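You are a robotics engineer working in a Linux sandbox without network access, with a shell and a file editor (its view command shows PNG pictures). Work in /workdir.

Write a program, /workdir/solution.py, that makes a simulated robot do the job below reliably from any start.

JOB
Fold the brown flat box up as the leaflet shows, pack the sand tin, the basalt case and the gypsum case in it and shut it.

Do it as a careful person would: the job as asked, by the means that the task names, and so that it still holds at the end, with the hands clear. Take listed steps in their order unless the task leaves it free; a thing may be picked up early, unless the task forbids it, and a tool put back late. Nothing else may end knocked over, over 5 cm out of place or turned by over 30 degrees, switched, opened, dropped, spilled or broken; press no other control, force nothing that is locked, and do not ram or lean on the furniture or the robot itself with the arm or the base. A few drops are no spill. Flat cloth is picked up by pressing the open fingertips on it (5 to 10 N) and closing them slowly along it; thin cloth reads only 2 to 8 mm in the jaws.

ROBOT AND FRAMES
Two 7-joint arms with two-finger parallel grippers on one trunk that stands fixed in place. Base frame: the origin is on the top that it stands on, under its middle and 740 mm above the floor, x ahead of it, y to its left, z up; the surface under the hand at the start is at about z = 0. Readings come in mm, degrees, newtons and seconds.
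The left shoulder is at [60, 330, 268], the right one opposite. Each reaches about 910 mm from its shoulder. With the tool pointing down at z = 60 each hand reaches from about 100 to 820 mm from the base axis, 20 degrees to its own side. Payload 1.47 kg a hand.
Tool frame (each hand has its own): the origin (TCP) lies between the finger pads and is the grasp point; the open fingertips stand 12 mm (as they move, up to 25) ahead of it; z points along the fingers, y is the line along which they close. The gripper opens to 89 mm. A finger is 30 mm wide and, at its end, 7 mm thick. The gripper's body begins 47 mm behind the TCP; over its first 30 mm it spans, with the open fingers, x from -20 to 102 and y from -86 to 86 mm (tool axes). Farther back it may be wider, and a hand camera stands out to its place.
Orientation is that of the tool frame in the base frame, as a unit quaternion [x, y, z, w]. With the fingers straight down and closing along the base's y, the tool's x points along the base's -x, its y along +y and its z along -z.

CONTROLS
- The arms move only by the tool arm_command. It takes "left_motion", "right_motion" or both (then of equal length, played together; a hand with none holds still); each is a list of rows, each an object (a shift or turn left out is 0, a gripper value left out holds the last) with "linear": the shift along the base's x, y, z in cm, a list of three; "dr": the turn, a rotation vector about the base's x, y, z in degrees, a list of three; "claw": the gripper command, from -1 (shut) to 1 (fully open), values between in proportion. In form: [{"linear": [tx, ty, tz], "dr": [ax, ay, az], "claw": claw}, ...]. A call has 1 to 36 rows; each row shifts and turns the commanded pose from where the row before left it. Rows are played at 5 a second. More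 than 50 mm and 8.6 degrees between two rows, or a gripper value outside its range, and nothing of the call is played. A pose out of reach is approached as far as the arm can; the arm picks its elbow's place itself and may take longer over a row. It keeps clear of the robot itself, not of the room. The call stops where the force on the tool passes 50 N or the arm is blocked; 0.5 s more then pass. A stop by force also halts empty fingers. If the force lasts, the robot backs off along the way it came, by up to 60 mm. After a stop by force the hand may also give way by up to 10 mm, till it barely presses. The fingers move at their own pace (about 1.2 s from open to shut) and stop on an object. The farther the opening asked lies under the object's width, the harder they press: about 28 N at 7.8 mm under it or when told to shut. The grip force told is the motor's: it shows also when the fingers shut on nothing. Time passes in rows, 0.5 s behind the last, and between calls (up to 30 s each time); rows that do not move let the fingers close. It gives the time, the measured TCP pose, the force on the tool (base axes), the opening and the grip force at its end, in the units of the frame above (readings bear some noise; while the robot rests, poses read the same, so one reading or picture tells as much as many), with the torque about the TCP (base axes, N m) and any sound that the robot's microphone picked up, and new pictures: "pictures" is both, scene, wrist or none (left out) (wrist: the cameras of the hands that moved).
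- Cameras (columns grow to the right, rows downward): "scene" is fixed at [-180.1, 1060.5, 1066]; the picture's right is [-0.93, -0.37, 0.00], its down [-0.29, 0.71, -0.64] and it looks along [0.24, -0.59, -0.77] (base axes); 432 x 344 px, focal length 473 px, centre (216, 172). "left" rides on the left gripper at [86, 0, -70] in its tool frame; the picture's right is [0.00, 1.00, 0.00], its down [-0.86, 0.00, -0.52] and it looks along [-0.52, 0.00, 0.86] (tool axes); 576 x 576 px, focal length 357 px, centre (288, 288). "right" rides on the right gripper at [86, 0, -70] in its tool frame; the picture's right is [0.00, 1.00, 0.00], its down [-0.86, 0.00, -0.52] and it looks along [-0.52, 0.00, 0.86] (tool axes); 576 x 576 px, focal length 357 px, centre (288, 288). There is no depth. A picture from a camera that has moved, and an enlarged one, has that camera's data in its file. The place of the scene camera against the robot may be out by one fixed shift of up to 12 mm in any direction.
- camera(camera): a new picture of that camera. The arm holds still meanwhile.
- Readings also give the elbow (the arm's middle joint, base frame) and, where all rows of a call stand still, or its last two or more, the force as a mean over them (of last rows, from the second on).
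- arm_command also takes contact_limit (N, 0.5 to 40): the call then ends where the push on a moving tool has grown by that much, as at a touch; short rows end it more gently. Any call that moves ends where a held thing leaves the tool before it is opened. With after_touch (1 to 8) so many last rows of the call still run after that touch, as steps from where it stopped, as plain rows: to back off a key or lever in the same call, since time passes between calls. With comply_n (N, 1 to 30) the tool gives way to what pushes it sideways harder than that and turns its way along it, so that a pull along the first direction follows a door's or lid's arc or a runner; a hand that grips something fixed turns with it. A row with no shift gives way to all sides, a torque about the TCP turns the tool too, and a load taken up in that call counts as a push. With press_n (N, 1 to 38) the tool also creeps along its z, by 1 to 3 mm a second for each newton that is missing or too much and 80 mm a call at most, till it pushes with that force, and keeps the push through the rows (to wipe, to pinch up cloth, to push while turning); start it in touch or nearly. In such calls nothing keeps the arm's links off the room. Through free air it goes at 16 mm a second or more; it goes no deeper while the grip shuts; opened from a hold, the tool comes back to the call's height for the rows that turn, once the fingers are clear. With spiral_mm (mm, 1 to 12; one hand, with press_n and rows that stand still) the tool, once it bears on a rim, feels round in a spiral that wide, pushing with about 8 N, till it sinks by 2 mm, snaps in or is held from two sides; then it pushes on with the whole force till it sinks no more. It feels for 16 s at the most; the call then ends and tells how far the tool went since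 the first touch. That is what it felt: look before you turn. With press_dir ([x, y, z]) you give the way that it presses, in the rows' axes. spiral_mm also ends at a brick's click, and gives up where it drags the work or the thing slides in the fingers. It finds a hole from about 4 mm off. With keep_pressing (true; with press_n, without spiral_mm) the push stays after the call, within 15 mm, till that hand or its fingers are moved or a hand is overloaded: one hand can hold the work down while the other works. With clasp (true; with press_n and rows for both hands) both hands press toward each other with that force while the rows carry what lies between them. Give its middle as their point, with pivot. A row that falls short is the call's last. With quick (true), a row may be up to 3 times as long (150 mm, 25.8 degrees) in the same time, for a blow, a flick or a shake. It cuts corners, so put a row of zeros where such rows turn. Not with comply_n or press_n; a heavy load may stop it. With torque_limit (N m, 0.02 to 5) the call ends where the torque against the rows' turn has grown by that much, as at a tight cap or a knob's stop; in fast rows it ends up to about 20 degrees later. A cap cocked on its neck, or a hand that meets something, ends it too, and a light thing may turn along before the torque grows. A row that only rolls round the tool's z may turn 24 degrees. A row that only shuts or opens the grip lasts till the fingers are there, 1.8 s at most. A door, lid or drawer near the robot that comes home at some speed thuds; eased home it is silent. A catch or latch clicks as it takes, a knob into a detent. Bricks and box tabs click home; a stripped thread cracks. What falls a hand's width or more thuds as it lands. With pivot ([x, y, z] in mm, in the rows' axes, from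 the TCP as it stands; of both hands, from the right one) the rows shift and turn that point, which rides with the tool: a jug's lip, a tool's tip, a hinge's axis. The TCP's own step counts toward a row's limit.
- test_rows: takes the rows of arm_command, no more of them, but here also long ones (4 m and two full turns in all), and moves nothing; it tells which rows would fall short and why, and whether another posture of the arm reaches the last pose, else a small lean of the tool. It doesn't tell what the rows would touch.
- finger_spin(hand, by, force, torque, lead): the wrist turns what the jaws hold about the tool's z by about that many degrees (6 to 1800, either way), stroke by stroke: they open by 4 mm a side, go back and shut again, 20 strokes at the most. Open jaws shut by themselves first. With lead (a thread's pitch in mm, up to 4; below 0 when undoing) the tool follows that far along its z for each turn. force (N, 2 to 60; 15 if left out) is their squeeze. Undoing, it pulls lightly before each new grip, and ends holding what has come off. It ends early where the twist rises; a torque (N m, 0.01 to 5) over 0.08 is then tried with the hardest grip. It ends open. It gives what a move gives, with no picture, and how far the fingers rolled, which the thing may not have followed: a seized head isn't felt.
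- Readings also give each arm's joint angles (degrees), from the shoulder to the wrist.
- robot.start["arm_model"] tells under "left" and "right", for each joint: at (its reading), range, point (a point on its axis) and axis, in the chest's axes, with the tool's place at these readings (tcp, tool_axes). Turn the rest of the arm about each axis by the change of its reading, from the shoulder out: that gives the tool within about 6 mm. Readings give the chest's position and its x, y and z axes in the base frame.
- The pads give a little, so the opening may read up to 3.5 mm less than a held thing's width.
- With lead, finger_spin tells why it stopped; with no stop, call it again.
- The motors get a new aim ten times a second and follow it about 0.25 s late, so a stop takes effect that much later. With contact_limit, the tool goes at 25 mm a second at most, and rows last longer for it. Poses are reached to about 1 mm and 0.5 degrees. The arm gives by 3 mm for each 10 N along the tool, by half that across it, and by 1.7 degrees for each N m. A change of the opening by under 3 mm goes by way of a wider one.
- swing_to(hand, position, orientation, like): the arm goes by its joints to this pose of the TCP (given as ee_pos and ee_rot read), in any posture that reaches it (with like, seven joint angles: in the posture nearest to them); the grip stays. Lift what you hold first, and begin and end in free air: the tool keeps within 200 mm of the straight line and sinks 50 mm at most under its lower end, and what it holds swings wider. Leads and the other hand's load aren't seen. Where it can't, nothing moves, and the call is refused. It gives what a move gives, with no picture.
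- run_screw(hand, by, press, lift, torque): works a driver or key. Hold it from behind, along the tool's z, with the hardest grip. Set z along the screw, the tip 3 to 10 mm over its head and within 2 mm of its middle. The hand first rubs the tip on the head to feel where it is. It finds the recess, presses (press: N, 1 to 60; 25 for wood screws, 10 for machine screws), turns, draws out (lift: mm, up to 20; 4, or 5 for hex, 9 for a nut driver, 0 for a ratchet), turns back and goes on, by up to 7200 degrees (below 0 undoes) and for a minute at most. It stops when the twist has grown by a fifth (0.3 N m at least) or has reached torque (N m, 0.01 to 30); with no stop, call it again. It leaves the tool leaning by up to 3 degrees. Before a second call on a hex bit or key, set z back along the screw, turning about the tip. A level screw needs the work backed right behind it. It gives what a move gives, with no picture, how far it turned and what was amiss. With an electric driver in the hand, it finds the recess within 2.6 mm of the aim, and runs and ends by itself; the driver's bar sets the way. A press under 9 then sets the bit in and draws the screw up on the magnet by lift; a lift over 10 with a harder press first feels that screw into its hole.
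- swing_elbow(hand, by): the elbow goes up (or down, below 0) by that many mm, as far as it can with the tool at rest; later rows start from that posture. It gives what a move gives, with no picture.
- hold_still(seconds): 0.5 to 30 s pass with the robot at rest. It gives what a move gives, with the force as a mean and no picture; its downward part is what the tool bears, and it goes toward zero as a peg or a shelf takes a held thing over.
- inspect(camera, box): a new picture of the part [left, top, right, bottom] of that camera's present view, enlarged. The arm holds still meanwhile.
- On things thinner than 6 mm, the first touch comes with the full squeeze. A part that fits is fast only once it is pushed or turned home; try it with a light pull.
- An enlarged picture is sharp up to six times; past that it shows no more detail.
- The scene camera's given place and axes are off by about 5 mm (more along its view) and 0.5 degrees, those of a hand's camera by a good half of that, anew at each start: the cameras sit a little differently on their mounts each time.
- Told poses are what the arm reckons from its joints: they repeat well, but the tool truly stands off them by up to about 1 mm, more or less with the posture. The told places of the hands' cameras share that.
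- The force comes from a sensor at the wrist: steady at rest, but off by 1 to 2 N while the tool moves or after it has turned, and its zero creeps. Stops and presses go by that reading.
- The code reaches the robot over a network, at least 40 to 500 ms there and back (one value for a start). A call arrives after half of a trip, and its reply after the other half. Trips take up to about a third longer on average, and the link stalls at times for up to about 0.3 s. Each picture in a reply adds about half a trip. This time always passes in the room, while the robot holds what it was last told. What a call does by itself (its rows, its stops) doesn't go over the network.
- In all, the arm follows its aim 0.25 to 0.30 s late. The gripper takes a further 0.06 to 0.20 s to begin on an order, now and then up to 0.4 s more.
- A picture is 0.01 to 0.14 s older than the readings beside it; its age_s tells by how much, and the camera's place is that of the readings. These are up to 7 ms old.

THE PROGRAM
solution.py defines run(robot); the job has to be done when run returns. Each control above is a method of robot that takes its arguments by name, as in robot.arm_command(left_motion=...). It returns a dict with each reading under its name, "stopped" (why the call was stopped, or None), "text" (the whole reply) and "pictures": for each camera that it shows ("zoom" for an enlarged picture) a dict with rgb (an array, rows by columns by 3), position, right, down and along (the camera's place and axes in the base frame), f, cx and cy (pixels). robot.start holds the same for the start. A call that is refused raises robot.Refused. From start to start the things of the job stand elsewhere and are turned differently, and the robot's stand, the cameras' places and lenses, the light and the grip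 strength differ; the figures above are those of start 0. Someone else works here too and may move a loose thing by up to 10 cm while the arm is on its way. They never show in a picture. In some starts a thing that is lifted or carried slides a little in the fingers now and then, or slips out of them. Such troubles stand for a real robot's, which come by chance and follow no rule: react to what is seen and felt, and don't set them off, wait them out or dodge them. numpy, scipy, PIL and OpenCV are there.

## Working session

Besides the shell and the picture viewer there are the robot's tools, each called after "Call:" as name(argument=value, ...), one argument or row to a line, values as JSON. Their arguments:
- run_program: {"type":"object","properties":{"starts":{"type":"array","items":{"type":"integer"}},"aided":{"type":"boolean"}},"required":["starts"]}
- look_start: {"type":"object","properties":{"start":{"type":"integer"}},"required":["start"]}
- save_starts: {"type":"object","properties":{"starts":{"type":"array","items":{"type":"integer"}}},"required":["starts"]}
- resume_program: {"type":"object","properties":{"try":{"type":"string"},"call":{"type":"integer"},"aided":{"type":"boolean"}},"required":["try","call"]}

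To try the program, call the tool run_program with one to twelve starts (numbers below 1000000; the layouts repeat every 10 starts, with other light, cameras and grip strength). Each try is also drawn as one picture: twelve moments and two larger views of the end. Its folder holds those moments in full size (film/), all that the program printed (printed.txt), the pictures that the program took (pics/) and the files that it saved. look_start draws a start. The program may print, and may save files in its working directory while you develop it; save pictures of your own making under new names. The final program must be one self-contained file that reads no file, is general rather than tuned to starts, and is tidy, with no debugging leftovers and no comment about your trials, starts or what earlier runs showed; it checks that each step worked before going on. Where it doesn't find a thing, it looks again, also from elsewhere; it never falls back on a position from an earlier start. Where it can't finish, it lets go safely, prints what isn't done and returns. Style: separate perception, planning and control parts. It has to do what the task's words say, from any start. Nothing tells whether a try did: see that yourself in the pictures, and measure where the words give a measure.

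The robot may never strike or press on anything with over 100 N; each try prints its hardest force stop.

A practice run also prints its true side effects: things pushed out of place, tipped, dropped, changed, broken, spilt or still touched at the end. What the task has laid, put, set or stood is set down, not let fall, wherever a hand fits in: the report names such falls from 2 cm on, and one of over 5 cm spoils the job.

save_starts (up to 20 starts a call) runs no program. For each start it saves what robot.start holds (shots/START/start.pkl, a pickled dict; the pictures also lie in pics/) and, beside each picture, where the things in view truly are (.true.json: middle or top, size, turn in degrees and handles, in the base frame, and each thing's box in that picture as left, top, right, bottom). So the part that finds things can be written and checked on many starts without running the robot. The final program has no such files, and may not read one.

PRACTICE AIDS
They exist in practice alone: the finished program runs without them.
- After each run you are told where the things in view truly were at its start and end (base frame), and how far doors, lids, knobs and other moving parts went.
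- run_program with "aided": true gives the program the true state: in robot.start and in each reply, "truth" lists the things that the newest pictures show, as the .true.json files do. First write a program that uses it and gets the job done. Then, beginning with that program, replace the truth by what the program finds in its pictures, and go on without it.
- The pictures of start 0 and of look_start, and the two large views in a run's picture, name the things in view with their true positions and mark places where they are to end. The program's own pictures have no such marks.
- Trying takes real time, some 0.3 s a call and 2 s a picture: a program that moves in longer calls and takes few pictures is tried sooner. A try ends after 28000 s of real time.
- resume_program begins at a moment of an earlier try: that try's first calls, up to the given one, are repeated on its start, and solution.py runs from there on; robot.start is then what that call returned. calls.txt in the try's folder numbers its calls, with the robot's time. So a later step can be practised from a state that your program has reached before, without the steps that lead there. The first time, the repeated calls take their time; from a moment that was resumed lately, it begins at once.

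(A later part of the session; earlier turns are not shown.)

Call:
run_program(
  starts=[140,141,142,143,144,145,146,147,148,149],
  aided=false,
)

```text
start 140: the program ran to its end; ended at 1448 s after 603 calls; force stops 0; side effects: none; picture: runs/057_start140/film.png
truly, at the start (base frame, mm): brown flat box middle [269.0, 303.0, 2.0], turned 173.0 degrees; brown flat box inside top [269.0, 301.0, 3.0], turned 173.0 degrees; basalt case middle [302.0, 534.0, 10.0], turned -99.0 degrees; gypsum case middle [-1.0, 476.0, 10.0], turned -138.0 degrees; brown flat box left lid wing middle [344.0, 52.0, 2.0], turned to 0.0 degrees (shut 90.0, open 0.0); box leaflet middle [515.0, 279.0, 133.0], turned -91.0 degrees; brown flat box left front ear middle [399.0, 410.0, 2.0], turned to -0.0 degrees (shut 90.0, open 0.0); brown flat box left back ear middle [368.0, 169.0, 2.0], turned to 0.0 degrees (shut 90.0, open 0.0); brown flat box lid middle [239.0, 69.0, 2.0], turned to 0.0 degrees (shut 90.0, open 0.0); brown flat box inner wall middle [291.0, 477.0, 2.0], turned to -0.0 degrees (shut 90.0, open 0.0); brown flat box lid flap middle [225.0, -42.0, 2.0], turned to 0.0 degrees (shut 90.0, open 0.0); brown flat box wall top middle [288.0, 450.0, 2.0], turned to -0.0 degrees (shut 90.0, open 0.0); brown flat box front wall middle [284.0, 423.0, 2.0], turned to -0.0 degrees (shut 90.0, open 0.0); brown flat box back wall middle [254.0, 183.0, 2.0], turned to -0.0 degrees (shut 90.0, open 0.0); brown flat box left side middle [384.0, 288.0, 2.0], turned to 0.0 degrees (shut 90.0, open 0.0); brown flat box right lid wing middle [134.0, 79.0, 2.0], turned to 0.0 degrees (shut 90.0, open 0.0)
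truly, at the end (base frame, mm): brown flat box inside top [284.0, 87.0, 3.0], turned 178.0 degrees; brown flat box wall top middle [288.0, 183.0, 50.0], turned to 81.3 degrees (shut 90.0, open 0.0); brown flat box back wall middle [281.0, -7.0, 26.0], turned to 90.2 degrees (shut 90.0, open 0.0); brown flat box inner wall middle [288.0, 179.0, 27.0], turned to 97.7 degrees (shut 90.0, open 0.0); brown flat box front wall middle [288.0, 186.0, 26.0], turned to 89.5 degrees (shut 90.0, open 0.0); brown flat box lid middle [284.0, 84.0, 46.0], turned to 91.9 degrees (shut 90.0, open 0.0); brown flat box lid flap middle [288.0, 175.0, 23.0], turned to 89.7 degrees (shut 90.0, open 0.0); box leaflet middle [515.0, 279.0, 133.0], turned -91.0 degrees; brown flat box right lid wing middle [197.0, 90.0, 27.0], turned to 87.8 degrees (shut 90.0, open 0.0); brown flat box left lid wing middle [372.0, 84.0, 27.0], turned to 87.8 degrees (shut 90.0, open 0.0); brown flat box right side middle [193.0, 93.0, 26.0], turned to 89.7 degrees (shut 90.0, open 0.0); brown flat box left side middle [376.0, 86.0, 26.0], turned to 90.1 degrees (shut 90.0, open 0.0)
truly, parts that move: brown flat box left lid wing turns from 90 (shut) to 0 (open) degrees: 0 at the start, 0 to 122.4 on the way, 87.8 at the end; brown flat box left front ear turns from 90 (shut) to 0 (open) degrees: -0 at the start, -27.4 to 164.9 on the way, 89.6 at the end; brown flat box left back ear turns from 90 (shut) to 0 (open) degrees: 0 at the start, -27.4 to 165.5 on the way, 89.7 at the end; brown flat box lid turns from 90 (shut) to 0 (open) degrees: 0 at the start, -1.2 to 91.9 on the way, 91.9 at the end; brown flat box inner wall turns from 90 (shut) to 0 (open) degrees: -0 at the start, -0 to 110 on the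 way, 97.7 at the end; brown flat box lid flap turns from 90 (shut) to 0 (open) degrees: 0 at the start, 0 to 150.6 on the way, 89.7 at the end; brown flat box wall top turns from 90 (shut) to 0 (open) degrees: -0 at the start, -0 to 97.3 on the way, 81.3 at the end; brown flat box front wall turns from 90 (shut) to 0 (open) degrees: -0 at the start, -0.1 to 90.6 on the way, 89.5 at the end

start 141: the program ran to its end; ended at 1689 s after 672 calls; force stops 0; side effects: none; picture: runs/057_start141/film.png
truly, at the start (base frame, mm): brown flat box middle [97.0, 167.0, 2.0], turned 4.0 degrees; sand tin middle [22.0, -116.0, 10.0], turned -17.0 degrees; brown flat box inside top [97.0, 169.0, 3.0], turned 4.0 degrees; basalt case middle [232.0, -152.0, 10.0], turned 60.0 degrees; gypsum case middle [121.0, -150.0, 10.0], turned 87.0 degrees; brown flat box right side middle [213.0, 176.0, 2.0], turned to 0.0 degrees (shut 90.0, open 0.0); brown flat box right back ear middle [204.0, 295.0, 2.0], turned to 0.0 degrees (shut 90.0, open 0.0); brown flat box right front ear middle [221.0, 53.0, 2.0], turned to -0.0 degrees (shut 90.0, open 0.0); brown flat box right lid wing middle [185.0, 414.0, 2.0], turned to 0.0 degrees (shut 90.0, open 0.0); brown flat box back wall middle [88.0, 288.0, 2.0], turned to -0.0 degrees (shut 90.0, open 0.0); brown flat box inner wall middle [110.0, -7.0, 2.0], turned to 0.0 degrees (shut 90.0, open 0.0); brown flat box wall top middle [108.0, 19.0, 2.0], turned to -0.0 degrees (shut 90.0, open 0.0)
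truly, at the end (base frame, mm): brown flat box inside top [231.0, -36.0, 3.0], turned 2.0 degrees; brown flat box wall top middle [235.0, -131.0, 50.0], turned to 81.4 degrees (shut 90.0, open 0.0); brown flat box inner wall middle [234.0, -127.0, 27.0], turned to 97.7 degrees (shut 90.0, open 0.0); brown flat box front wall middle [235.0, -134.0, 26.0], turned to 89.5 degrees (shut 90.0, open 0.0); brown flat box back wall middle [227.0, 59.0, 26.0], turned to 90.1 degrees (shut 90.0, open 0.0); brown flat box lid middle [230.0, -32.0, 46.0], turned to 92.0 degrees (shut 90.0, open 0.0); brown flat box lid flap middle [234.0, -123.0, 23.0], turned to 90.9 degrees (shut 90.0, open 0.0); brown flat box right lid wing middle [318.0, -31.0, 27.0], turned to 87.9 degrees (shut 90.0, open 0.0); brown flat box left lid wing middle [143.0, -39.0, 27.0], turned to 87.8 degrees (shut 90.0, open 0.0); brown flat box right side middle [322.0, -34.0, 26.0], turned to 90.5 degrees (shut 90.0, open 0.0); brown flat box left side middle [139.0, -41.0, 26.0], turned to 89.7 degrees (shut 90.0, open 0.0)
truly, parts that move: brown flat box right side turns from 90 (shut) to 0 (open) degrees: 0 at the start, 0 to 146.7 on the way, 90.5 at the end; brown flat box right back ear turns from 90 (shut) to 0 (open) degrees: 0 at the start, -28 to 168.5 on the way, 89.6 at the end; brown flat box right front ear turns from 90 (shut) to 0 (open) degrees: -0 at the start, -28.1 to 167.9 on the way, 89.6 at the end; brown flat box right lid wing turns from 90 (shut) to 0 (open) degrees: 0 at the start, -0.3 to 121.7 on the way, 87.9 at the end; brown flat box back wall turns from 90 (shut) to 0 (open) degrees: -0 at the start, -0.4 to 90.2 on the way, 90.1 at the end; brown flat box inner wall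 turns from 90 (shut) to 0 (open) degrees: 0 at the start, 0 to 108.7 on the way, 97.7 at the end; brown flat box wall top turns from 90 (shut) to 0 (open) degrees: -0 at the start, -0 to 97.7 on the way, 81.4 at the end; brown flat box lid turns from 90 (shut) to 0 (open) degrees: 0 at the start, -1 to 92 on the way, 92 at the end

start 142: the program ran to its end; ended at 2130 s after 940 calls; force stops 1, the hardest at 50 N; side effects: none; picture: runs/057_start142/film.png
truly, at the start (base frame, mm): brown flat box middle [127.0, -156.0, 2.0], turned 176.0 degrees; brown flat box inside top [127.0, -158.0, 3.0], turned 176.0 degrees; box leaflet middle [420.0, -145.0, 133.0], turned -85.0 degrees; brown flat box left side middle [242.0, -165.0, 2.0], turned to 0.0 degrees (shut 90.0, open 0.0); brown flat box left back ear middle [233.0, -285.0, 2.0], turned to 0.0 degrees (shut 90.0, open 0.0); brown flat box left front ear middle [251.0, -43.0, 2.0], turned to -0.0 degrees (shut 90.0, open 0.0); brown flat box left lid wing middle [215.0, -403.0, 2.0], turned to 0.0 degrees (shut 90.0, open 0.0); brown flat box inner wall middle [140.0, 18.0, 2.0], turned to 0.0 degrees (shut 90.0, open 0.0); brown flat box back wall middle [118.0, -277.0, 2.0], turned to -0.0 degrees (shut 90.0, open 0.0); brown flat box wall top middle [138.0, -9.0, 2.0], turned to -0.0 degrees (shut 90.0, open 0.0); brown flat box front wall middle [136.0, -36.0, 2.0], turned to -0.0 degrees (shut 90.0, open 0.0)
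truly, at the end (base frame, mm): brown flat box middle [209.0, 66.0, 2.0], turned -175.0 degrees; sand tin middle [206.0, 104.0, 13.0], turned -177.0 degrees; brown flat box lid flap middle [202.0, 139.0, 111.0], turned to 86.7 degrees (shut 90.0, open 0.0); brown flat box lid middle [211.0, 47.0, 89.0], turned to 69.6 degrees (shut 90.0, open 0.0); brown flat box wall top middle [201.0, 159.0, 50.0], turned to 81.2 degrees (shut 90.0, open 0.0); brown flat box left lid wing middle [297.0, 67.0, 74.0], turned to 87.4 degrees (shut 90.0, open 0.0); brown flat box right lid wing middle [123.0, 50.0, 74.0], turned to 87.8 degrees (shut 90.0, open 0.0); brown flat box inner wall middle [201.0, 155.0, 27.0], turned to 97.8 degrees (shut 90.0, open 0.0); brown flat box front wall middle [200.0, 162.0, 26.0], turned to 89.5 degrees (shut 90.0, open 0.0); brown flat box back wall middle [218.0, -33.0, 26.0], turned to 84.7 degrees (shut 90.0, open 0.0); box leaflet middle [420.0, -145.0, 133.0], turned -85.0 degrees; brown flat box left side middle [301.0, 74.0, 26.0], turned to 89.5 degrees (shut 90.0, open 0.0); brown flat box right side middle [118.0, 57.0, 26.0], turned to 90.0 degrees (shut 90.0, open 0.0)
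truly, parts that move: brown flat box left side turns from 90 (shut) to 0 (open) degrees: 0 at the start, 0 to 145.4 on the way, 89.5 at the end; brown flat box left back ear turns from 90 (shut) to 0 (open) degrees: 0 at the start, -26.1 to 168.9 on the way, 89.2 at the end; brown flat box left front ear turns from 90 (shut) to 0 (open) degrees: -0 at the start, -26.1 to 168.9 on the way, 89.6 at the end; brown flat box left lid wing turns from 90 (shut) to 0 (open) degrees: 0 at the start, 0 to 114.4 on the way, 87.4 at the end; brown flat box inner wall turns from 90 (shut) to 0 (open) degrees: 0 at the start, 0 to 109.8 on the way, 97.8 at the end; brown flat box back wall turns from 90 (shut) to 0 (open) degrees: -0 at the start, -0.5 to 90.5 on the way, 84.7 at the end; brown flat box wall top turns from 90 (shut) to 0 (open) degrees: -0 at the start, -0 to 97.3 on the way, 81.2 at the end; brown flat box front wall turns from 90 (shut) to 0 (open) degrees: -0 at the start, -0.1 to 90.5 on the way, 89.5 at the end

start 143: the program ran to its end; ended at 1541 s after 602 calls; force stops 0; side effects: none; picture: runs/057_start143/film.png
truly, at the start (base frame, mm): brown flat box middle [132.0, 162.0, 2.0], turned 1.0 degrees; sand tin middle [191.0, -114.0, 10.0], turned -119.0 degrees; brown flat box inside top [132.0, 164.0, 3.0], turned 1.0 degrees; basalt case middle [180.0, -216.0, 10.0], turned -114.0 degrees; gypsum case middle [45.0, -111.0, 10.0], turned -90.0 degrees; brown flat box right side middle [248.0, 164.0, 2.0], turned to 0.0 degrees (shut 90.0, open 0.0); brown flat box right back ear middle [246.0, 284.0, 2.0], turned to 0.0 degrees (shut 90.0, open 0.0); brown flat box right front ear middle [249.0, 41.0, 2.0], turned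 to -0.0 degrees (shut 90.0, open 0.0); brown flat box right lid wing middle [235.0, 403.0, 2.0], turned to 0.0 degrees (shut 90.0, open 0.0); brown flat box inner wall middle [134.0, -13.0, 2.0], turned to 0.0 degrees (shut 90.0, open 0.0); brown flat box wall top middle [134.0, 14.0, 2.0], turned to -0.0 degrees (shut 90.0, open 0.0); brown flat box front wall middle [133.0, 42.0, 2.0], turned to -0.0 degrees (shut 90.0, open 0.0); brown flat box back wall middle [130.0, 283.0, 2.0], turned to -0.0 degrees (shut 90.0, open 0.0)
truly, at the end (base frame, mm): brown flat box inside top [229.0, -33.0, 3.0], turned 1.0 degrees; brown flat box wall top middle [231.0, -129.0, 50.0], turned to 81.2 degrees (shut 90.0, open 0.0); brown flat box inner wall middle [231.0, -125.0, 27.0], turned to 97.9 degrees (shut 90.0, open 0.0); brown flat box front wall middle [231.0, -132.0, 26.0], turned to 89.5 degrees (shut 90.0, open 0.0); brown flat box back wall middle [227.0, 61.0, 26.0], turned to 90.3 degrees (shut 90.0, open 0.0); brown flat box lid middle [229.0, -30.0, 46.0], turned to 91.7 degrees (shut 90.0, open 0.0); brown flat box right lid wing middle [317.0, -31.0, 27.0], turned to 87.9 degrees (shut 90.0, open 0.0); brown flat box left lid wing middle [141.0, -35.0, 27.0], turned to 87.8 degrees (shut 90.0, open 0.0); brown flat box right side middle [320.0, -34.0, 26.0], turned to 90.5 degrees (shut 90.0, open 0.0); brown flat box left side middle [137.0, -37.0, 26.0], turned to 89.7 degrees (shut 90.0, open 0.0)
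truly, parts that move: brown flat box right side turns from 90 (shut) to 0 (open) degrees: 0 at the start, 0 to 146.5 on the way, 90.5 at the end; brown flat box right back ear turns from 90 (shut) to 0 (open) degrees: 0 at the start, -27.9 to 168.9 on the way, 89.8 at the end; brown flat box right front ear turns from 90 (shut) to 0 (open) degrees: -0 at the start, -27.9 to 170.2 on the way, 89.6 at the end; brown flat box right lid wing turns from 90 (shut) to 0 (open) degrees: 0 at the start, -0.2 to 122.4 on the way, 87.9 at the end; brown flat box inner wall turns from 90 (shut) to 0 (open) degrees: 0 at the start, 0 to 109.7 on the way, 97.9 at the end; brown flat box wall top turns from 90 (shut) to 0 (open) degrees: -0 at the start, -0 to 97.2 on the way, 81.2 at the end; brown flat box front wall turns from 90 (shut) to 0 (open) degrees: -0 at the start, -0.1 to 90.5 on the way, 89.5 at the end; brown flat box back wall turns from 90 (shut) to 0 (open) degrees: -0 at the start, -0.4 to 90.3 on the way, 90.3 at the end

start 144: the program ran to its end; ended at 1443 s after 577 calls; force stops 0; side effects: none; picture: runs/057_start144/film.png
truly, at the start (base frame, mm): brown flat box middle [160.0, -158.0, 2.0], turned -177.0 degrees; sand tin middle [330.0, 105.0, 10.0], turned -166.0 degrees; brown flat box inside top [160.0, -159.0, 3.0], turned -177.0 degrees; basalt case middle [28.0, 143.0, 10.0], turned -15.0 degrees; gypsum case middle [178.0, 167.0, 10.0], turned 160.0 degrees; box leaflet middle [456.0, -292.0, 133.0], turned -92.0 degrees; brown flat box left side middle [275.0, -151.0, 2.0], turned to 0.0 degrees (shut 90.0, open 0.0); brown flat box left front ear middle [268.0, -29.0, 2.0], turned to -0.0 degrees (shut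 90.0, open 0.0); brown flat box left back ear middle [282.0, -271.0, 2.0], turned to 0.0 degrees (shut 90.0, open 0.0); brown flat box front wall middle [153.0, -37.0, 2.0], turned to -0.0 degrees (shut 90.0, open 0.0); brown flat box left lid wing middle [279.0, -391.0, 2.0], turned to 0.0 degrees (shut 90.0, open 0.0); brown flat box wall top middle [151.0, -10.0, 2.0], turned to -0.0 degrees (shut 90.0, open 0.0); brown flat box back wall middle [166.0, -278.0, 2.0], turned to -0.0 degrees (shut 90.0, open 0.0); brown flat box inner wall middle [150.0, 17.0, 2.0], turned to 0.0 degrees (shut 90.0, open 0.0)
truly, at the end (base frame, mm): brown flat box inside top [240.0, 119.0, 3.0], turned -179.0 degrees; brown flat box wall top middle [239.0, 214.0, 50.0], turned to 81.5 degrees (shut 90.0, open 0.0); brown flat box lid middle [240.0, 116.0, 46.0], turned to 91.6 degrees (shut 90.0, open 0.0); brown flat box inner wall middle [239.0, 210.0, 27.0], turned to 97.6 degrees (shut 90.0, open 0.0); brown flat box front wall middle [239.0, 217.0, 26.0], turned to 89.5 degrees (shut 90.0, open 0.0); brown flat box lid flap middle [239.0, 206.0, 23.0], turned to 90.2 degrees (shut 90.0, open 0.0); brown flat box back wall middle [241.0, 24.0, 26.0], turned to 90.5 degrees (shut 90.0, open 0.0); brown flat box left lid wing middle [328.0, 119.0, 27.0], turned to 87.8 degrees (shut 90.0, open 0.0); brown flat box right lid wing middle [152.0, 117.0, 27.0], turned to 87.8 degrees (shut 90.0, open 0.0); brown flat box left side middle [332.0, 121.0, 26.0], turned to 89.6 degrees (shut 90.0, open 0.0); brown flat box right side middle [149.0, 119.0, 26.0], turned to 89.8 degrees (shut 90.0, open 0.0)
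truly, parts that move: brown flat box left side turns from 90 (shut) to 0 (open) degrees: 0 at the start, 0 to 146.7 on the way, 89.6 at the end; brown flat box left front ear turns from 90 (shut) to 0 (open) degrees: -0 at the start, -27.9 to 167.8 on the way, 89.6 at the end; brown flat box left back ear turns from 90 (shut) to 0 (open) degrees: 0 at the start, -27.9 to 168 on the way, 90 at the end; brown flat box front wall turns from 90 (shut) to 0 (open) degrees: -0 at the start, -0.2 to 90.5 on the way, 89.5 at the end; brown flat box left lid wing turns from 90 (shut) to 0 (open) degrees: 0 at the start, 0 to 117.4 on the way, 87.8 at the end; brown flat box wall top turns from 90 (shut) to 0 (open) degrees: -0 at the start, -0 to 97 on the way, 81.5 at the end; brown flat box back wall turns from 90 (shut) to 0 (open) degrees: -0 at the start, -0.3 to 90.5 on the way, 90.5 at the end; brown flat box inner wall turns from 90 (shut) to 0 (open) degrees: 0 at the start, -0.2 to 108.9 on the way, 97.6 at the end

start 145: the program ran to its end; ended at 1499 s after 636 calls; force stops 0; side effects: none; picture: runs/057_start145/film.png
truly, at the start (base frame, mm): brown flat box middle [163.0, -128.0, 2.0], turned 172.0 degrees; brown flat box inside top [163.0, -130.0, 3.0], turned 172.0 degrees; basalt case middle [345.0, 206.0, 10.0], turned 99.0 degrees; gypsum case middle [327.0, 106.0, 10.0], turned 52.0 degrees; box leaflet middle [403.0, -230.0, 133.0], turned -94.0 degrees; brown flat box left side middle [277.0, -145.0, 2.0], turned to 0.0 degrees (shut 90.0, open 0.0); brown flat box left front ear middle [295.0, -23.0, 2.0], turned to -0.0 degrees (shut 90.0, open 0.0); brown flat box left back ear middle [260.0, -264.0, 2.0],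 turned to 0.0 degrees (shut 90.0, open 0.0); brown flat box front wall middle [180.0, -9.0, 2.0], turned to -0.0 degrees (shut 90.0, open 0.0); brown flat box wall top middle [184.0, 18.0, 2.0], turned to -0.0 degrees (shut 90.0, open 0.0); brown flat box inner wall middle [188.0, 45.0, 2.0], turned to 0.0 degrees (shut 90.0, open 0.0); brown flat box back wall middle [146.0, -248.0, 2.0], turned to -0.0 degrees (shut 90.0, open 0.0); brown flat box left lid wing middle [234.0, -380.0, 2.0], turned to 0.0 degrees (shut 90.0, open 0.0); brown flat box right side middle [48.0, -112.0, 2.0], turned to 0.0 degrees (shut 90.0, open 0.0); brown flat box right front ear middle [66.0, 9.0, 2.0], turned to -0.0 degrees (shut 90.0, open 0.0)
truly, at the end (base frame, mm): brown flat box inside top [315.0, 221.0, 3.0], turned -163.0 degrees; brown flat box wall top middle [287.0, 312.0, 50.0], turned to 81.4 degrees (shut 90.0, open 0.0); brown flat box back wall middle [342.0, 130.0, 26.0], turned to 90.5 degrees (shut 90.0, open 0.0); brown flat box inner wall middle [288.0, 309.0, 27.0], turned to 97.7 degrees (shut 90.0, open 0.0); brown flat box lid middle [315.0, 218.0, 46.0], turned to 91.4 degrees (shut 90.0, open 0.0); brown flat box front wall middle [286.0, 315.0, 26.0], turned to 89.5 degrees (shut 90.0, open 0.0); brown flat box lid flap middle [289.0, 305.0, 24.0], turned to 91.4 degrees (shut 90.0, open 0.0); brown flat box left lid wing middle [399.0, 246.0, 28.0], turned to 87.8 degrees (shut 90.0, open 0.0); brown flat box right lid wing middle [231.0, 196.0, 28.0], turned to 87.8 degrees (shut 90.0, open 0.0); brown flat box left side middle [402.0, 249.0, 26.0], turned to 89.6 degrees (shut 90.0, open 0.0); brown flat box right side middle [226.0, 196.0, 26.0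], turned to 89.7 degrees (shut 90.0, open 0.0); box leaflet middle [403.0, -230.0, 133.0], turned -94.0 degrees
truly, parts that move: brown flat box left side turns from 90 (shut) to 0 (open) degrees: 0 at the start, 0 to 146.8 on the way, 89.6 at the end; brown flat box left front ear turns from 90 (shut) to 0 (open) degrees: -0 at the start, -28.1 to 168 on the way, 89.6 at the end; brown flat box left back ear turns from 90 (shut) to 0 (open) degrees: 0 at the start, -28.1 to 168 on the way, 90 at the end; brown flat box front wall turns from 90 (shut) to 0 (open) degrees: -0 at the start, -0.1 to 90.5 on the way, 89.5 at the end; brown flat box wall top turns from 90 (shut) to 0 (open) degrees: -0 at the start, -0 to 97.3 on the way, 81.4 at the end; brown flat box inner wall turns from 90 (shut) to 0 (open) degrees: 0 at the start, 0 to 108.8 on the way, 97.7 at the end; brown flat box back wall turns from 90 (shut) to 0 (open) degrees: -0 at the start, -0.3 to 90.5 on the way, 90.5 at the end; brown flat box left lid wing turns from 90 (shut) to 0 (open) degrees: 0 at the start, 0 to 116.6 on the way, 87.8 at the end

start 146: the program ran to its end; ended at 1507 s after 612 calls; force stops 0; side effects: none; picture: runs/057_start146/film.png
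truly, at the start (base frame, mm): brown flat box middle [211.0, -211.0, 2.0], turned -178.0 degrees; sand tin middle [123.0, 71.0, 10.0], turned 148.0 degrees; brown flat box inside top [211.0, -213.0, 3.0], turned -178.0 degrees; gypsum case middle [256.0, 53.0, 10.0], turned 83.0 degrees; box leaflet middle [470.0, -92.0, 133.0], turned -89.0 degrees; brown flat box left side middle [327.0, -208.0, 2.0], turned to 0.0 degrees (shut 90.0, open 0.0); brown flat box left front ear middle [323.0, -85.0, 2.0], turned to -0.0 degrees (shut 90.0, open 0.0); brown flat box front wall middle [207.0, -91.0, 2.0], turned to -0.0 degrees (shut 90.0, open 0.0); brown flat box left back ear middle [330.0, -328.0, 2.0], turned to 0.0 degrees (shut 90.0, open 0.0); brown flat box wall top middle [206.0, -63.0, 2.0], turned to -0.0 degrees (shut 90.0, open 0.0); brown flat box inner wall middle [206.0, -36.0, 2.0], turned to 0.0 degrees (shut 90.0, open 0.0); brown flat box back wall middle [215.0, -332.0, 2.0], turned to -0.0 degrees (shut 90.0, open 0.0); brown flat box right side middle [95.0, -215.0, 2.0], turned to 0.0 degrees (shut 90.0, open 0.0); brown flat box right front ear middle [92.0, -93.0, 2.0], turned to -0.0 degrees (shut 90.0, open 0.0); brown flat box left lid wing middle [324.0, -447.0, 2.0], turned to 0.0 degrees (shut 90.0, open 0.0)
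truly, at the end (base frame, mm): brown flat box inside top [239.0, 114.0, 3.0], turned -177.0 degrees; brown flat box wall top middle [234.0, 209.0, 50.0], turned to 81.4 degrees (shut 90.0, open 0.0); brown flat box lid middle [239.0, 110.0, 48.0], turned to 90.9 degrees (shut 90.0, open 0.0); brown flat box inner wall middle [234.0, 205.0, 27.0], turned to 97.7 degrees (shut 90.0, open 0.0); brown flat box lid flap middle [234.0, 201.0, 27.0], turned to 90.0 degrees (shut 90.0, open 0.0); brown flat box front wall middle [234.0, 212.0, 26.0], turned to 89.5 degrees (shut 90.0, open 0.0); brown flat box back wall middle [243.0, 19.0, 26.0], turned to 90.0 degrees (shut 90.0, open 0.0); brown flat box left lid wing middle [326.0, 118.0, 29.0], turned to 87.7 degrees (shut 90.0, open 0.0); brown flat box right lid wing middle [151.0, 109.0, 29.0], turned to 87.7 degrees (shut 90.0, open 0.0); box leaflet middle [470.0, -92.0, 133.0], turned -89.0 degrees; brown flat box left side middle [330.0, 120.0, 26.0], turned to 89.2 degrees (shut 90.0, open 0.0); brown flat box right side middle [147.0, 111.0, 26.0], turned to 89.2 degrees (shut 90.0, open 0.0)
truly, parts that move: brown flat box left side turns from 90 (shut) to 0 (open) degrees: 0 at the start, 0 to 146.5 on the way, 89.2 at the end; brown flat box left front ear turns from 90 (shut) to 0 (open) degrees: -0 at the start, -27.9 to 169.8 on the way, 89.6 at the end; brown flat box front wall turns from 90 (shut) to 0 (open) degrees: -0 at the start, -0.1 to 90.6 on the way, 89.5 at the end; brown flat box left back ear turns from 90 (shut) to 0 (open) degrees: 0 at the start, -27.9 to 167.3 on the way, 89.6 at the end; brown flat box wall top turns from 90 (shut) to 0 (open) degrees: -0 at the start, -0 to 97.2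 on the way, 81.4 at the end; brown flat box inner wall turns from 90 (shut) to 0 (open) degrees: 0 at the start, 0 to 109 on the way, 97.7 at the end; brown flat box back wall turns from 90 (shut) to 0 (open) degrees: -0 at the start, -0.3 to 90 on the way, 90 at the end; brown flat box right side turns from 90 (shut) to 0 (open) degrees: 0 at the start, 0 to 145.3 on the way, 89.2 at the end

start 147: the program ran to its end; ended at 1931 s after 793 calls; force stops 0; side effects: none; picture: runs/057_start147/film.png
truly, at the start (base frame, mm): brown flat box middle [111.0, -160.0, 2.0], turned -178.0 degrees; sand tin middle [62.0, 203.0, 10.0], turned 41.0 degrees; basalt case middle [92.0, 103.0, 10.0], turned 75.0 degrees; box leaflet middle [438.0, -207.0, 133.0], turned -78.0 degrees; brown flat box left side middle [227.0, -156.0, 2.0], turned to 0.0 degrees (shut 90.0, open 0.0); brown flat box left front ear middle [222.0, -33.0, 2.0], turned to -0.0 degrees (shut 90.0, open 0.0); brown flat box left back ear middle [231.0, -276.0, 2.0], turned to 0.0 degrees (shut 90.0, open 0.0)
truly, at the end (base frame, mm): brown flat box middle [321.0, 254.0, 2.0], turned -165.0 degrees; brown flat box lid flap middle [299.0, 336.0, 77.0], turned to 91.1 degrees (shut 90.0, open 0.0); brown flat box lid middle [323.0, 246.0, 73.0], turned to 75.7 degrees (shut 90.0, open 0.0); brown flat box wall top middle [297.0, 345.0, 50.0], turned to 81.6 degrees (shut 90.0, open 0.0); brown flat box inner wall middle [298.0, 341.0, 27.0], turned to 97.5 degrees (shut 90.0, open 0.0); brown flat box back wall middle [346.0, 161.0, 26.0], turned to 89.5 degrees (shut 90.0, open 0.0); brown flat box front wall middle [296.0, 348.0, 26.0], turned to 89.5 degrees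 (shut 90.0, open 0.0); brown flat box right lid wing middle [237.0, 231.0, 56.0], turned to 87.6 degrees (shut 90.0, open 0.0); brown flat box left lid wing middle [406.0, 277.0, 56.0], turned to 87.4 degrees (shut 90.0, open 0.0); brown flat box right side middle [233.0, 231.0, 26.0], turned to 89.6 degrees (shut 90.0, open 0.0); brown flat box left side middle [410.0, 278.0, 26.0], turned to 89.3 degrees (shut 90.0, open 0.0)
truly, parts that move: brown flat box left side turns from 90 (shut) to 0 (open) degrees: 0 at the start, 0 to 146.7 on the way, 89.3 at the end; brown flat box left front ear turns from 90 (shut) to 0 (open) degrees: -0 at the start, -27.9 to 167.2 on the way, 89.6 at the end; brown flat box left back ear turns from 90 (shut) to 0 (open) degrees: 0 at the start, -27.9 to 165.7 on the way, 89.6 at the end; brown flat box left lid wing turns from 90 (shut) to 0 (open) degrees: 0 at the start, 0 to 116.1 on the way, 87.4 at the end; brown flat box back wall turns from 90 (shut) to 0 (open) degrees: -0 at the start, -0.4 to 90.7 on the way, 89.5 at the end; brown flat box lid turns from 90 (shut) to 0 (open) degrees: 0 at the start, -1.1 to 76.1 on the way, 75.7 at the end; brown flat box lid flap turns from 90 (shut) to 0 (open) degrees: 0 at the start, 0 to 151.9 on the way, 91.1 at the end; brown flat box inner wall turns from 90 (shut) to 0 (open) degrees: 0 at the start, 0 to 108.8 on the way, 97.5 at the end

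start 148: the program ran to its end; ended at 1496 s after 603 calls; force stops 0; side effects: none; picture: runs/057_start148/film.png
truly, at the start (base frame, mm): brown flat box middle [246.0, -167.0, 2.0], turned -179.0 degrees; sand tin middle [15.0, 203.0, 10.0], turned 65.0 degrees; brown flat box inside top [246.0, -169.0, 3.0], turned -179.0 degrees; basalt case middle [39.0, 102.0, 10.0], turned 2.0 degrees; box leaflet middle [483.0, -230.0, 133.0], turned -93.0 degrees; brown flat box left front ear middle [360.0, -43.0, 2.0], turned to -0.0 degrees (shut 90.0, open 0.0); brown flat box left side middle [362.0, -165.0, 2.0], turned to -0.0 degrees (shut 90.0, open 0.0); brown flat box front wall middle [244.0, -47.0, 2.0], turned to 0.0 degrees (shut 90.0, open 0.0); brown flat box left back ear middle [364.0, -286.0, 2.0], turned to 0.0 degrees (shut 90.0, open 0.0); brown flat box wall top middle [244.0, -19.0, 2.0], turned to 0.0 degrees (shut 90.0, open 0.0); brown flat box inner wall middle [243.0, 8.0, 2.0], turned to 0.0 degrees (shut 90.0, open 0.0); brown flat box back wall middle [248.0, -288.0, 2.0], turned to -0.0 degrees (shut 90.0, open 0.0); brown flat box right front ear middle [129.0, -47.0, 2.0], turned to 0.0 degrees (shut 90.0, open 0.0); brown flat box right side middle [131.0, -169.0, 2.0], turned to 0.0 degrees (shut 90.0, open 0.0); brown flat box left lid wing middle [356.0, -405.0, 2.0], turned to 0.0 degrees (shut 90.0, open 0.0)
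truly, at the end (base frame, mm): brown flat box inside top [261.0, 89.0, 3.0], turned -178.0 degrees; brown flat box wall top middle [258.0, 185.0, 50.0], turned to 81.2 degrees (shut 90.0, open 0.0); brown flat box lid middle [261.0, 87.0, 48.0], turned to 90.5 degrees (shut 90.0, open 0.0); brown flat box inner wall middle [258.0, 181.0, 27.0], turned to 97.9 degrees (shut 90.0, open 0.0); brown flat box front wall middle [257.0, 188.0, 26.0], turned to 89.5 degrees (shut 90.0, open 0.0); brown flat box lid flap middle [258.0, 177.0, 27.0], turned to 91.5 degrees (shut 90.0, open 0.0); brown flat box back wall middle [265.0, -5.0, 26.0], turned to 90.5 degrees (shut 90.0, open 0.0); brown flat box left lid wing middle [349.0, 93.0, 29.0], turned to 87.7 degrees (shut 90.0, open 0.0); brown flat box right lid wing middle [174.0, 86.0, 29.0], turned to 87.7 degrees (shut 90.0, open 0.0); brown flat box left side middle [353.0, 95.0, 26.0], turned to 89.2 degrees (shut 90.0, open 0.0); brown flat box right side middle [169.0, 88.0, 26.0], turned to 89.4 degrees (shut 90.0, open 0.0); box leaflet middle [483.0, -230.0, 133.0], turned -93.0 degrees
truly, parts that move: brown flat box left front ear turns from 90 (shut) to 0 (open) degrees: -0 at the start, -27.9 to 168.5 on the way, 89.6 at the end; brown flat box left side turns from 90 (shut) to 0 (open) degrees: -0 at the start, -0 to 146.5 on the way, 89.2 at the end; brown flat box front wall turns from 90 (shut) to 0 (open) degrees: 0 at the start, -0.1 to 90.5 on the way, 89.5 at the end; brown flat box left back ear turns from 90 (shut) to 0 (open) degrees: 0 at the start, -27.9 to 168.7 on the way, 90 at the end; brown flat box wall top turns from 90 (shut) to 0 (open) degrees: 0 at the start, 0 to 97.2 on the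 way, 81.2 at the end; brown flat box inner wall turns from 90 (shut) to 0 (open) degrees: 0 at the start, 0 to 109.2 on the way, 97.9 at the end; brown flat box back wall turns from 90 (shut) to 0 (open) degrees: -0 at the start, -0.2 to 90.5 on the way, 90.5 at the end; brown flat box right front ear turns from 90 (shut) to 0 (open) degrees: 0 at the start, -27.9 to 166.1 on the way, 89.6 at the end

start 149: the program ran to its end; ended at 1570 s after 569 calls; force stops 0; side effects: none; picture: runs/057_start149/film.png
truly, at the start (base frame, mm): brown flat box middle [171.0, -103.0, 2.0], turned 170.0 degrees; sand tin middle [74.0, 223.0, 10.0], turned 18.0 degrees; gypsum case middle [189.0, 303.0, 10.0], turned -170.0 degrees; box leaflet middle [476.0, -150.0, 133.0], turned -89.0 degrees; brown flat box left front ear middle [306.0, -3.0, 2.0], turned to -0.0 degrees (shut 90.0, open 0.0); brown flat box left side middle [285.0, -124.0, 2.0], turned to 0.0 degrees (shut 90.0, open 0.0); brown flat box front wall middle [192.0, 16.0, 2.0], turned to -0.0 degrees (shut 90.0, open 0.0); brown flat box wall top middle [197.0, 43.0, 2.0], turned to -0.0 degrees (shut 90.0, open 0.0); brown flat box inner wall middle [202.0, 69.0, 2.0], turned to 0.0 degrees (shut 90.0, open 0.0); brown flat box left back ear middle [263.0, -242.0, 2.0], turned to 0.0 degrees (shut 90.0, open 0.0); brown flat box back wall middle [149.0, -222.0, 2.0], turned to -0.0 degrees (shut 90.0, open 0.0)
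truly, at the end (base frame, mm): brown flat box inside top [259.0, 87.0, 3.0], turned -179.0 degrees; brown flat box wall top middle [257.0, 182.0, 50.0], turned to 81.8 degrees (shut 90.0, open 0.0); brown flat box back wall middle [261.0, -8.0, 26.0], turned to 90.5 degrees (shut 90.0, open 0.0); brown flat box lid middle [259.0, 84.0, 46.0], turned to 91.6 degrees (shut 90.0, open 0.0); brown flat box inner wall middle [257.0, 178.0, 27.0], turned to 97.3 degrees (shut 90.0, open 0.0); brown flat box front wall middle [257.0, 186.0, 26.0], turned to 89.5 degrees (shut 90.0, open 0.0); box leaflet middle [476.0, -150.0, 133.0], turned -89.0 degrees; brown flat box left lid wing middle [347.0, 89.0, 27.0], turned to 87.8 degrees (shut 90.0, open 0.0); brown flat box right lid wing middle [172.0, 85.0, 27.0], turned to 87.8 degrees (shut 90.0, open 0.0); brown flat box left side middle [351.0, 91.0, 26.0], turned to 89.7 degrees (shut 90.0, open 0.0); brown flat box right side middle [168.0, 87.0, 26.0], turned to 89.7 degrees (shut 90.0, open 0.0)
truly, parts that move: brown flat box left front ear turns from 90 (shut) to 0 (open) degrees: -0 at the start, -27.9 to 169.7 on the way, 89.6 at the end; brown flat box left side turns from 90 (shut) to 0 (open) degrees: 0 at the start, 0 to 146.6 on the way, 89.7 at the end; brown flat box front wall turns from 90 (shut) to 0 (open) degrees: -0 at the start, -0.1 to 90.5 on the way, 89.5 at the end; brown flat box wall top turns from 90 (shut) to 0 (open) degrees: -0 at the start, -0 to 97.2 on the way, 81.8 at the end; brown flat box inner wall turns from 90 (shut) to 0 (open) degrees: 0 at the start, 0 to 109.7 on the way, 97.3 at the end; brown flat box left back ear turns from 90 (shut) to 0 (open) degrees: 0 at the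 start, -27.9 to 169.4 on the way, 90 at the end; brown flat box back wall turns from 90 (shut) to 0 (open) degrees: -0 at the start, -0.4 to 90.5 on the way, 90.5 at the end; brown flat box left lid wing turns from 90 (shut) to 0 (open) degrees: 0 at the start, 0 to 113.7 on the way, 87.8 at the end
```

```bash
cd /workdir; python3 dev/rep.py 057 | cut -c1-260
```

```text
057_start140: P P 
    [185 #85] NOTE swing_to stopped (left hand): the held thing left the tool | 
    [187 #85] Setback: stopped (left hand): the held thing left the tool | P D D rls rrs flfe flbe frfe C frbe rfwol clickclick rlw rrw rlf rbwl P P P P llwi slfi 
    [1448 #603] END [] cpu 352 |  
    agree 0.86 err [] felt (([-1.5,-0.6]),([1.3,-0.1]))
057_start141: P 
    [159 #70]  stopped in row 6 (left hand): the held thing left the tool | 
    [161 #70] Setback: stopped in row 6 (left hand): the held thing left the tool | P rrs P P C rls flbe C frbe flfe frfe rfwol clickclick C rrw rlf rlw rbwl P 
    [1312 #507]  stopped in row 6 (left hand): the held thing left the tool | 
    [1314 #507] Setback: stopped in row 6 (left hand): the held thing left the tool | P P 
    [1404 #553] NOTE swing_to stopped (left hand): the held thing left the tool | 
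    [1405 #553] Setback: stopped (left hand): the held thing left the tool | P P 
    [1542 #619] confirm 0.80 | C llwi slfi 
    [1688 #672] END [] cpu 226 |  
    agree 0.84 err [] felt (([-1.1,-1.]),([1.3,0.1]))
057_start142: P P P 
    [245 #109]  stopped in row 6 (right hand): the held thing left the tool | 
    [247 #109] Setback: stopped in row 6 (right hand): the held thing left the tool | P 
    [352 #173] NOTE swing_to stopped (right hand): the held thing left the tool | 
    [354 #173] Setback: stopped (right hand): the held thing left the tool | P D D rls C rrs C 
    [877 #377] confirm 0.78 | frfe C C frbe C flfe flbe C rfwol clickclick C rlw C rrw rlf 
    [1518 #654]  stopped in row 3 (right hand): the force on the tool passed its limit at 50 N | 
    [1520 #654] Setback: stopped in row 3 (right hand): the force on the tool passed its limit at 50 N | C rlf rbwl P 
    [1761 #742]  stopped in row 6 (left hand): the held thing left the tool | 
    [1763 #742] Setback: stopped in row 6 (left hand): the held thing left the tool | P P P P C 
    [2001 #863] confirm 0.83 | llwi 
    [2051 #875] Setback: there is no room for the hands | 
    [2063 #885] Setback: there is no room for the hands | 
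    [2075 #895] Setback: there is no room for the hands | 
    [2087 #905] Setback: there is no room for the hands | 
    [2098 #915] Setback: there is no room for the hands | 
    [2110 #925] Setback: there is no room for the hands | 
    [2122 #935] Setback: there is no room for the hands | 
    [2130 #940] END ['shut the lid with its flap inside'] cpu 295 |  
    agree 0.81 err [] felt (([-2.1,-0.3]),([1.8,0.]))
057_start143: P P rrs P C rls flbe C flfe frbe frfe rfwol clickclick C rlw rrw rlf rbwl P P P C llwi slfi 
    [1540 #602] END [] cpu 222 |  
    agree 0.85 err [] felt (([-1.3,-1.]),([1.9,0.1]))
057_start144: P P P D rls C rrs flfe frfe frbe C flbe rfwol clickclick rlw C rrw rlf rbwl P P P llwi slfi 
    [1442 #577] END [] cpu 277 |  
    agree 0.86 err [] felt (([-0.8,-1.]),([1.5,0.3]))
057_start145: P P P D rls C rrs C flfe frbe C flbe frfe rfwol clickclick C rlw C rrw C rlf rbwl P P P C llwi slfi 
    [1498 #636] END [] cpu 281 |  
    agree 0.87 err [] felt (([-1.,-0.5]),([1.1,0.1]))
057_start146: P P D rls C rrs P C flbe frfe C flfe frbe rfwol clickclick C rlw 
    [995 #408] confirm 0.83 | C rlf rrw rbwl P P P llwi slfi 
    [1506 #612] END [] cpu 249 |  
    agree 0.91 err [] felt (([-1.6,-0.1]),([1.1,0.2]))
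057_start147: P P P D rls C rrs C flfe flbe C frbe 
    [862 #326] REFUSED swing_to it found no way there; nothing moved | 
    [862 #326] Setback: it found no way there; nothing moved | C C frfe rfwol clickclick C rlw C rrw rlf C rbwl P P P C llwi slfi 
    [1759 #700] Setback: the flap has caught on the front wall | slfi 
    [1794 #721] Setback: the flap has caught on the front wall | slfi slfi 
    [1881 #762] Setback: the flap has caught on the front wall | slfi 
    [1916 #783] Setback: the flap has caught on the front wall | 
    [1930 #793] END ['shut the lid with its flap inside'] cpu 272 |  
    agree 0.86 err [] felt (([-1.3,-0.5]),([1.3,0.]))
057_start148: P P P 
    [278 #117] Setback: the fingers have no proper hold on the sample | P D rls C rrs frfe frbe C flfe flbe rfwol clickclick rlw C rrw rlf rbwl P P P llwi slfi 
    [1496 #603] END [] cpu 319 |  
    agree 0.88 err [] felt (([-1.2,-0.3]),([0.8,0.]))
057_start149: D rls P P C rrs frfe frbe P C flfe flbe rfwol clickclick rlw C rrw rlf rbwl P P P llwi slfi 
    [1568 #569] END [] cpu 247 |  
    agree 0.87 err [] felt (([-0.7,0.]),([1.4,0.2]))
```

```bash
cd /workdir && sed -n '/#63[0-9]\] FOLD/,/#657 /p' runs/057_start142/detail.txt | cut -c1-200 | tail -22; grep -B1 "FOLD raise the lid's" runs/057_start142/log.txt; echo; sed -n '/#85[0-9]\] look/,/#885\]/p' runs/057_start142/detail.txt | cut -c1-200 | head -26; echo; sed -n '/CARRY.*\[3[0-9][0-9],2/,/#721\]/p' runs/057_start147/detail.txt | grep -v swing | cut -c1-200 | head -52
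```

```text
[1494 #643] look [175,152,187] agree 0.99 RW=64
[1507 #649] FOLD raise the lid's flap r [-40,390] h 90 helper [-40,170] h 0
--
[1568 #678] look [181,100,188] agree 0.99 LS=90
[1580 #684] FOLD raise the lid's flap r [-40,390] h 90 helper [-40,170] h 0

[1984 #857] look [204,77,180] agree 0.92
   1988 #858 l [203.6,137.1,355.6] F[0,-1,0] g0.0 q[49,-44,3,128,2,96,126] | r [204.2,-122.8,355.6] F[0,0,0] g0.0 q[50,-42,3,127,2,95,128]
   1995 #859 swing r [342,-116,254] q[38,-20,-2,132,2,71,-145]
   2000 #860 swing l [69,-118,254] q[86,-5,5,118,-4,67,-88]
   2001 #861 l [70.9,-117.9,228.5] F[1,-6,0] g0.0 q[86,-5,5,118,-4,67,-88] | r [341.0,-116.3,229.6] F[0,0,0] g0.0 q[38,-21,-2,133,2,71,-145]
[2001 #863]   confirm 0.83
[2001 #863] FOLD lower the lid with its wings inside l [137,194] h 0 helper [-137,194] h 0
   2004 #864 l [134.7,194.1,158.3] F[-1,7,0] g0.0 q[85,-1,6,126,-5,55,-86] | r [-134.9,194.3,159.0] F[0,0,0] g0.0 q[38,-17,-2,142,2,58,-145]
   2008 #865 l [99.7,194.5,158.6] F[5,7,0] g0.0 q[82,-1,4,126,-5,55,-91] | r [-100.6,193.9,157.5] F[-6,1,2] g0.0 q[39,-23,0,147,3,59,-142]
   2015 #866 l [96.5,21.5,168.7] F[5,6,1] g0.0 q[84,-38,-1,156,-5,61,-93] | r [-101.9,22.1,166.6] F[-5,1,0] g0.0 q[46,2,10,121,3,59,-126]
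   2023 #867 l [98.8,-47.4,72.5] F[3,7,0] g0.0 q[83,-47,-1,178,-7,49,-93] | r [-101.1,-48.8,72.0] F[-4,-1,1] g0.0 q[49,20,12,114,-1,48,-119]
   2036 #869 l [113.4,-47.3,72.9] F[-1,6,0] g0.0 q[85,-48,1,178,-5,50,-91] | r [-117.3,-48.1,72.6] F[0,0,0] g0.0 q[48,22,12,112,-2,49,-120]
   2037 #870 l [116.4,-47.7,122.6] F[-1,7,0] g0.0 q[86,-56,1,172,-4,63,-91] | r [-120.8,-48.1,123.1] F[0,0,-1] g0.0 q[47,17,13,109,-1,56,-121]
   2043 #871 swing r [205,-56,380] q[58,-31,3,121,1,91,120]
   2048 #872 swing l [229,204,380] q[33,-50,2,131,1,99,124]
   2051 #873 l [229.0,204.2,367.6] F[0,-1,0] g88.8 q[33,-50,2,131,2,99,124] | r [204.9,-55.5,367.6] F[0,-1,0] g88.3 q[58,-31,3,121,2,91,120]
[2051 #875] look [211,65,185] agree 0.95 BW=87 L=70 LW=87 RS=92 RW=87
[2051 #875] Setback: there is no room for the hands
   2056 #877 l [229.0,204.3,367.6] F[0,-2,0] g88.8 q[33,-50,2,131,2,99,124]
   2057 #878 l [228.8,204.4,388.6] F[0,-2,0] g88.8 q[32,-49,2,127,2,102,124]
   2058 #879 r [204.9,-55.5,367.6] F[0,0,0] g88.3 q[58,-31,3,121,2,91,120]
   2060 #880 r [205.1,-55.6,387.9] F[0,-1,0] g88.3 q[58,-30,3,117,2,94,120]
   2061 #881 swing l [202,154,380] q[47,-47,2,130,2,98,129]
   2062 #882 swing r [223,-65,380] q[54,-31,3,120,2,91,126]
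   2063 #883 l [202.6,153.5,367.2] F[0,-1,0] g88.8 q[47,-47,2,130,2,97,129] | r [223.5,-64.9,366.7] F[0,0,0] g88.3 q[54,-31,3,121,2,90,126]
[2063 #885] look [211,65,185] agree 0.96

[1657 #659] CARRY l [-92,0] -> [312,250,196]
   1660 #660 l [-92.3,1.4,22.4] F[1,-4,11] g32.9 q[54,-7,1,161,1,26,-21]
   1662 #661 l [-92.2,2.6,22.8] F[3,-1,11] g2.8 q[54,-7,1,161,1,26,-21]
   1669 #662 l [-296.1,-150.4,22.6] F[4,0,9] g3.2 q[33,-2,-24,155,-1,27,-65]
   1670 #663 l [-92.9,0.9,20.9] F[2,0,8] g24.8 q[33,-2,-24,155,-1,27,-64]
   1672 #664 l [-91.7,-0.2,80.4] F[1,0,1] g23.9 q[31,-14,-23,153,-8,40,-59]
   1682 #668 l [295.3,309.6,367.8] F[-1,0,1] g88.8 q[4,-46,1,129,1,96,110] | r [366.5,58.8,368.0] F[0,-1,0] g88.8 q[50,4,2,87,0,89,126]
[1682 #670] look [312,252,195] agree 0.98
   1687 #671 l [295.3,309.6,355.4] F[-1,0,1] g0.0 q[4,-46,1,129,1,96,110] | r [366.6,58.7,355.6] F[1,-1,0] g0.0 q[50,4,2,87,0,89,126]
   1693 #674 l [493.0,99.6,230.3] F[-1,0,1] g0.0 q[21,5,6,106,2,72,42] | r [232.4,28.8,229.6] F[1,-1,0] g0.0 q[64,-17,2,130,-3,64,52]
[1693 #676] FOLD lower the lid with its wings inside r [137,194] h 180 helper [-137,194] h 180
   1696 #677 l [-134.8,194.7,159.4] F[1,-1,1] g0.0 q[21,8,6,114,2,60,42] | r [135.1,194.4,159.2] F[0,2,0] g0.0 q[63,-12,3,138,-3,52,53]
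   1700 #678 l [-99.3,196.7,158.3] F[-4,0,3] g0.0 q[23,4,7,120,3,58,44] | r [101.6,194.8,160.2] F[5,2,0] g0.0 q[61,-8,1,134,-3,52,49]
   1707 #679 l [-98.5,23.5,167.8] F[-3,1,2] g0.0 q[14,-16,-3,139,1,60,26] | r [100.6,20.3,171.6] F[3,1,0] g0.0 q[67,17,8,101,-7,60,63]
   1715 #680 l [-100.8,-47.3,71.8] F[-3,-1,2] g0.0 q[12,-10,-12,151,-1,42,16] | r [96.6,-46.1,75.1] F[4,2,0] g0.0 q[73,35,6,90,-9,53,68]
   1728 #682 l [-115.6,-47.0,73.2] F[1,0,1] g0.0 q[12,-7,-12,148,0,43,16] | r [115.5,-48.4,74.2] F[0,2,0] g0.0 q[74,34,6,93,-9,52,69]
   1730 #683 l [-119.6,-47.1,123.6] F[1,-1,1] g0.0 q[11,-13,-12,144,-2,52,17] | r [118.6,-48.7,124.2] F[0,1,0] g0.0 q[74,30,7,90,-8,59,69]
   1738 #687 l [278.8,375.2,368.1] F[0,0,1] g88.8 q[-12,-48,0,130,0,98,94] | r [346.3,123.5,368.2] F[1,-1,0] g88.8 q[57,13,1,76,0,91,133]
[1738 #689] look [316,242,195] agree 0.96 BW=85 L=66 LW=87 RW=87
   1743 #690 l [278.8,375.2,355.7] F[0,0,1] g0.0 q[-12,-48,0,130,0,98,94] | r [346.4,123.6,355.8] F[0,-1,0] g0.0 q[57,13,1,76,0,91,133]
   1748 #693 l [278.0,381.2,97.0] F[0,0,1] g0.0 q[-19,-44,-7,172,9,54,76] | r [323.6,217.0,130.6] F[1,-1,0] g0.0 q[64,30,0,88,0,62,139]
[1748 #695] FOLD shut the lid with its flap inside r [0,23] h 90 helper [0,-105] h -90
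   1752 #696 r [0.2,27.5,82.4] F[0,1,2] g0.0 q[64,33,0,92,0,55,139]
   1754 #697 l [0.3,-116.4,56.7] F[1,-1,1] g0.0 q[-13,-37,-4,176,14,42,78]
   1756 #698 r [0.7,24.8,74.2] F[0,1,2] g0.0 q[64,34,0,92,0,54,139]
   1758 #699 l [0.1,-99.9,56.8] F[0,-1,1] g0.0 q[-10,-37,-2,176,17,41,81]
   1759 #700 r [0.0,23.3,71.2] F[3,6,11] g0.0 q[64,34,0,92,0,54,139]
[1759 #700] Setback: the flap has caught on the front wall
   1762 #702 r [-0.2,23.1,71.2] F[2,6,11] g0.0 q[64,34,0,92,0,54,139]
   1764 #703 r [0.7,23.9,115.0] F[0,1,0] g0.0 q[64,31,0,89,0,60,139]
   1765 #704 l [0.3,-99.9,56.7] F[1,-1,1] g0.0 q[-10,-37,-2,176,17,41,81]
   1767 #705 l [0.2,-99.6,106.9] F[0,0,1] g0.0 q[-13,-47,-1,172,14,55,84]
   1773 #708 l [282.9,364.9,367.5] F[-1,0,1] g88.3 q[-10,-47,1,130,0,98,96] | r [351.8,114.8,368.0] F[1,-1,0] g88.8 q[58,13,-1,76,0,91,131]
[1773 #710] look [317,242,196] agree 0.98 BW=92 L=75
   1778 #711 l [282.8,365.0,355.3] F[-1,0,1] g0.0 q[-10,-47,1,130,0,98,96] | r [351.8,114.9,355.5] F[1,-1,0] g0.0 q[58,13,-1,76,0,91,131]
   1783 #714 l [277.8,381.8,96.9] F[-1,0,1] g0.0 q[-19,-43,-7,171,9,54,77] | r [367.1,230.2,129.7] F[0,-1,0] g0.0 q[61,37,0,77,0,66,136]
[1783 #716] FOLD shut the lid with its flap inside r [-45,23] h 90 helper [0,-105] h -90
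   1787 #717 r [-44.8,27.0,80.1] F[0,1,0] g0.0 q[61,40,0,81,0,59,136]
   1790 #718 l [1.1,-116.6,57.2] F[0,-1,1] g0.0 q[-13,-36,-4,176,14,42,79]
   1791 #719 r [-44.8,25.1,73.0] F[0,2,1] g0.0 q[61,41,0,81,0,59,136]
   1793 #720 l [0.5,-99.5,56.4] F[1,-1,1] g0.0 q[-10,-36,-2,176,16,41,82]
   1794 #721 r [-45.6,23.6,71.3] F[3,6,10] g0.0 q[61,41,0,81,0,58,136]
[1794 #721] Setback: the flap has caught on the front wall
```

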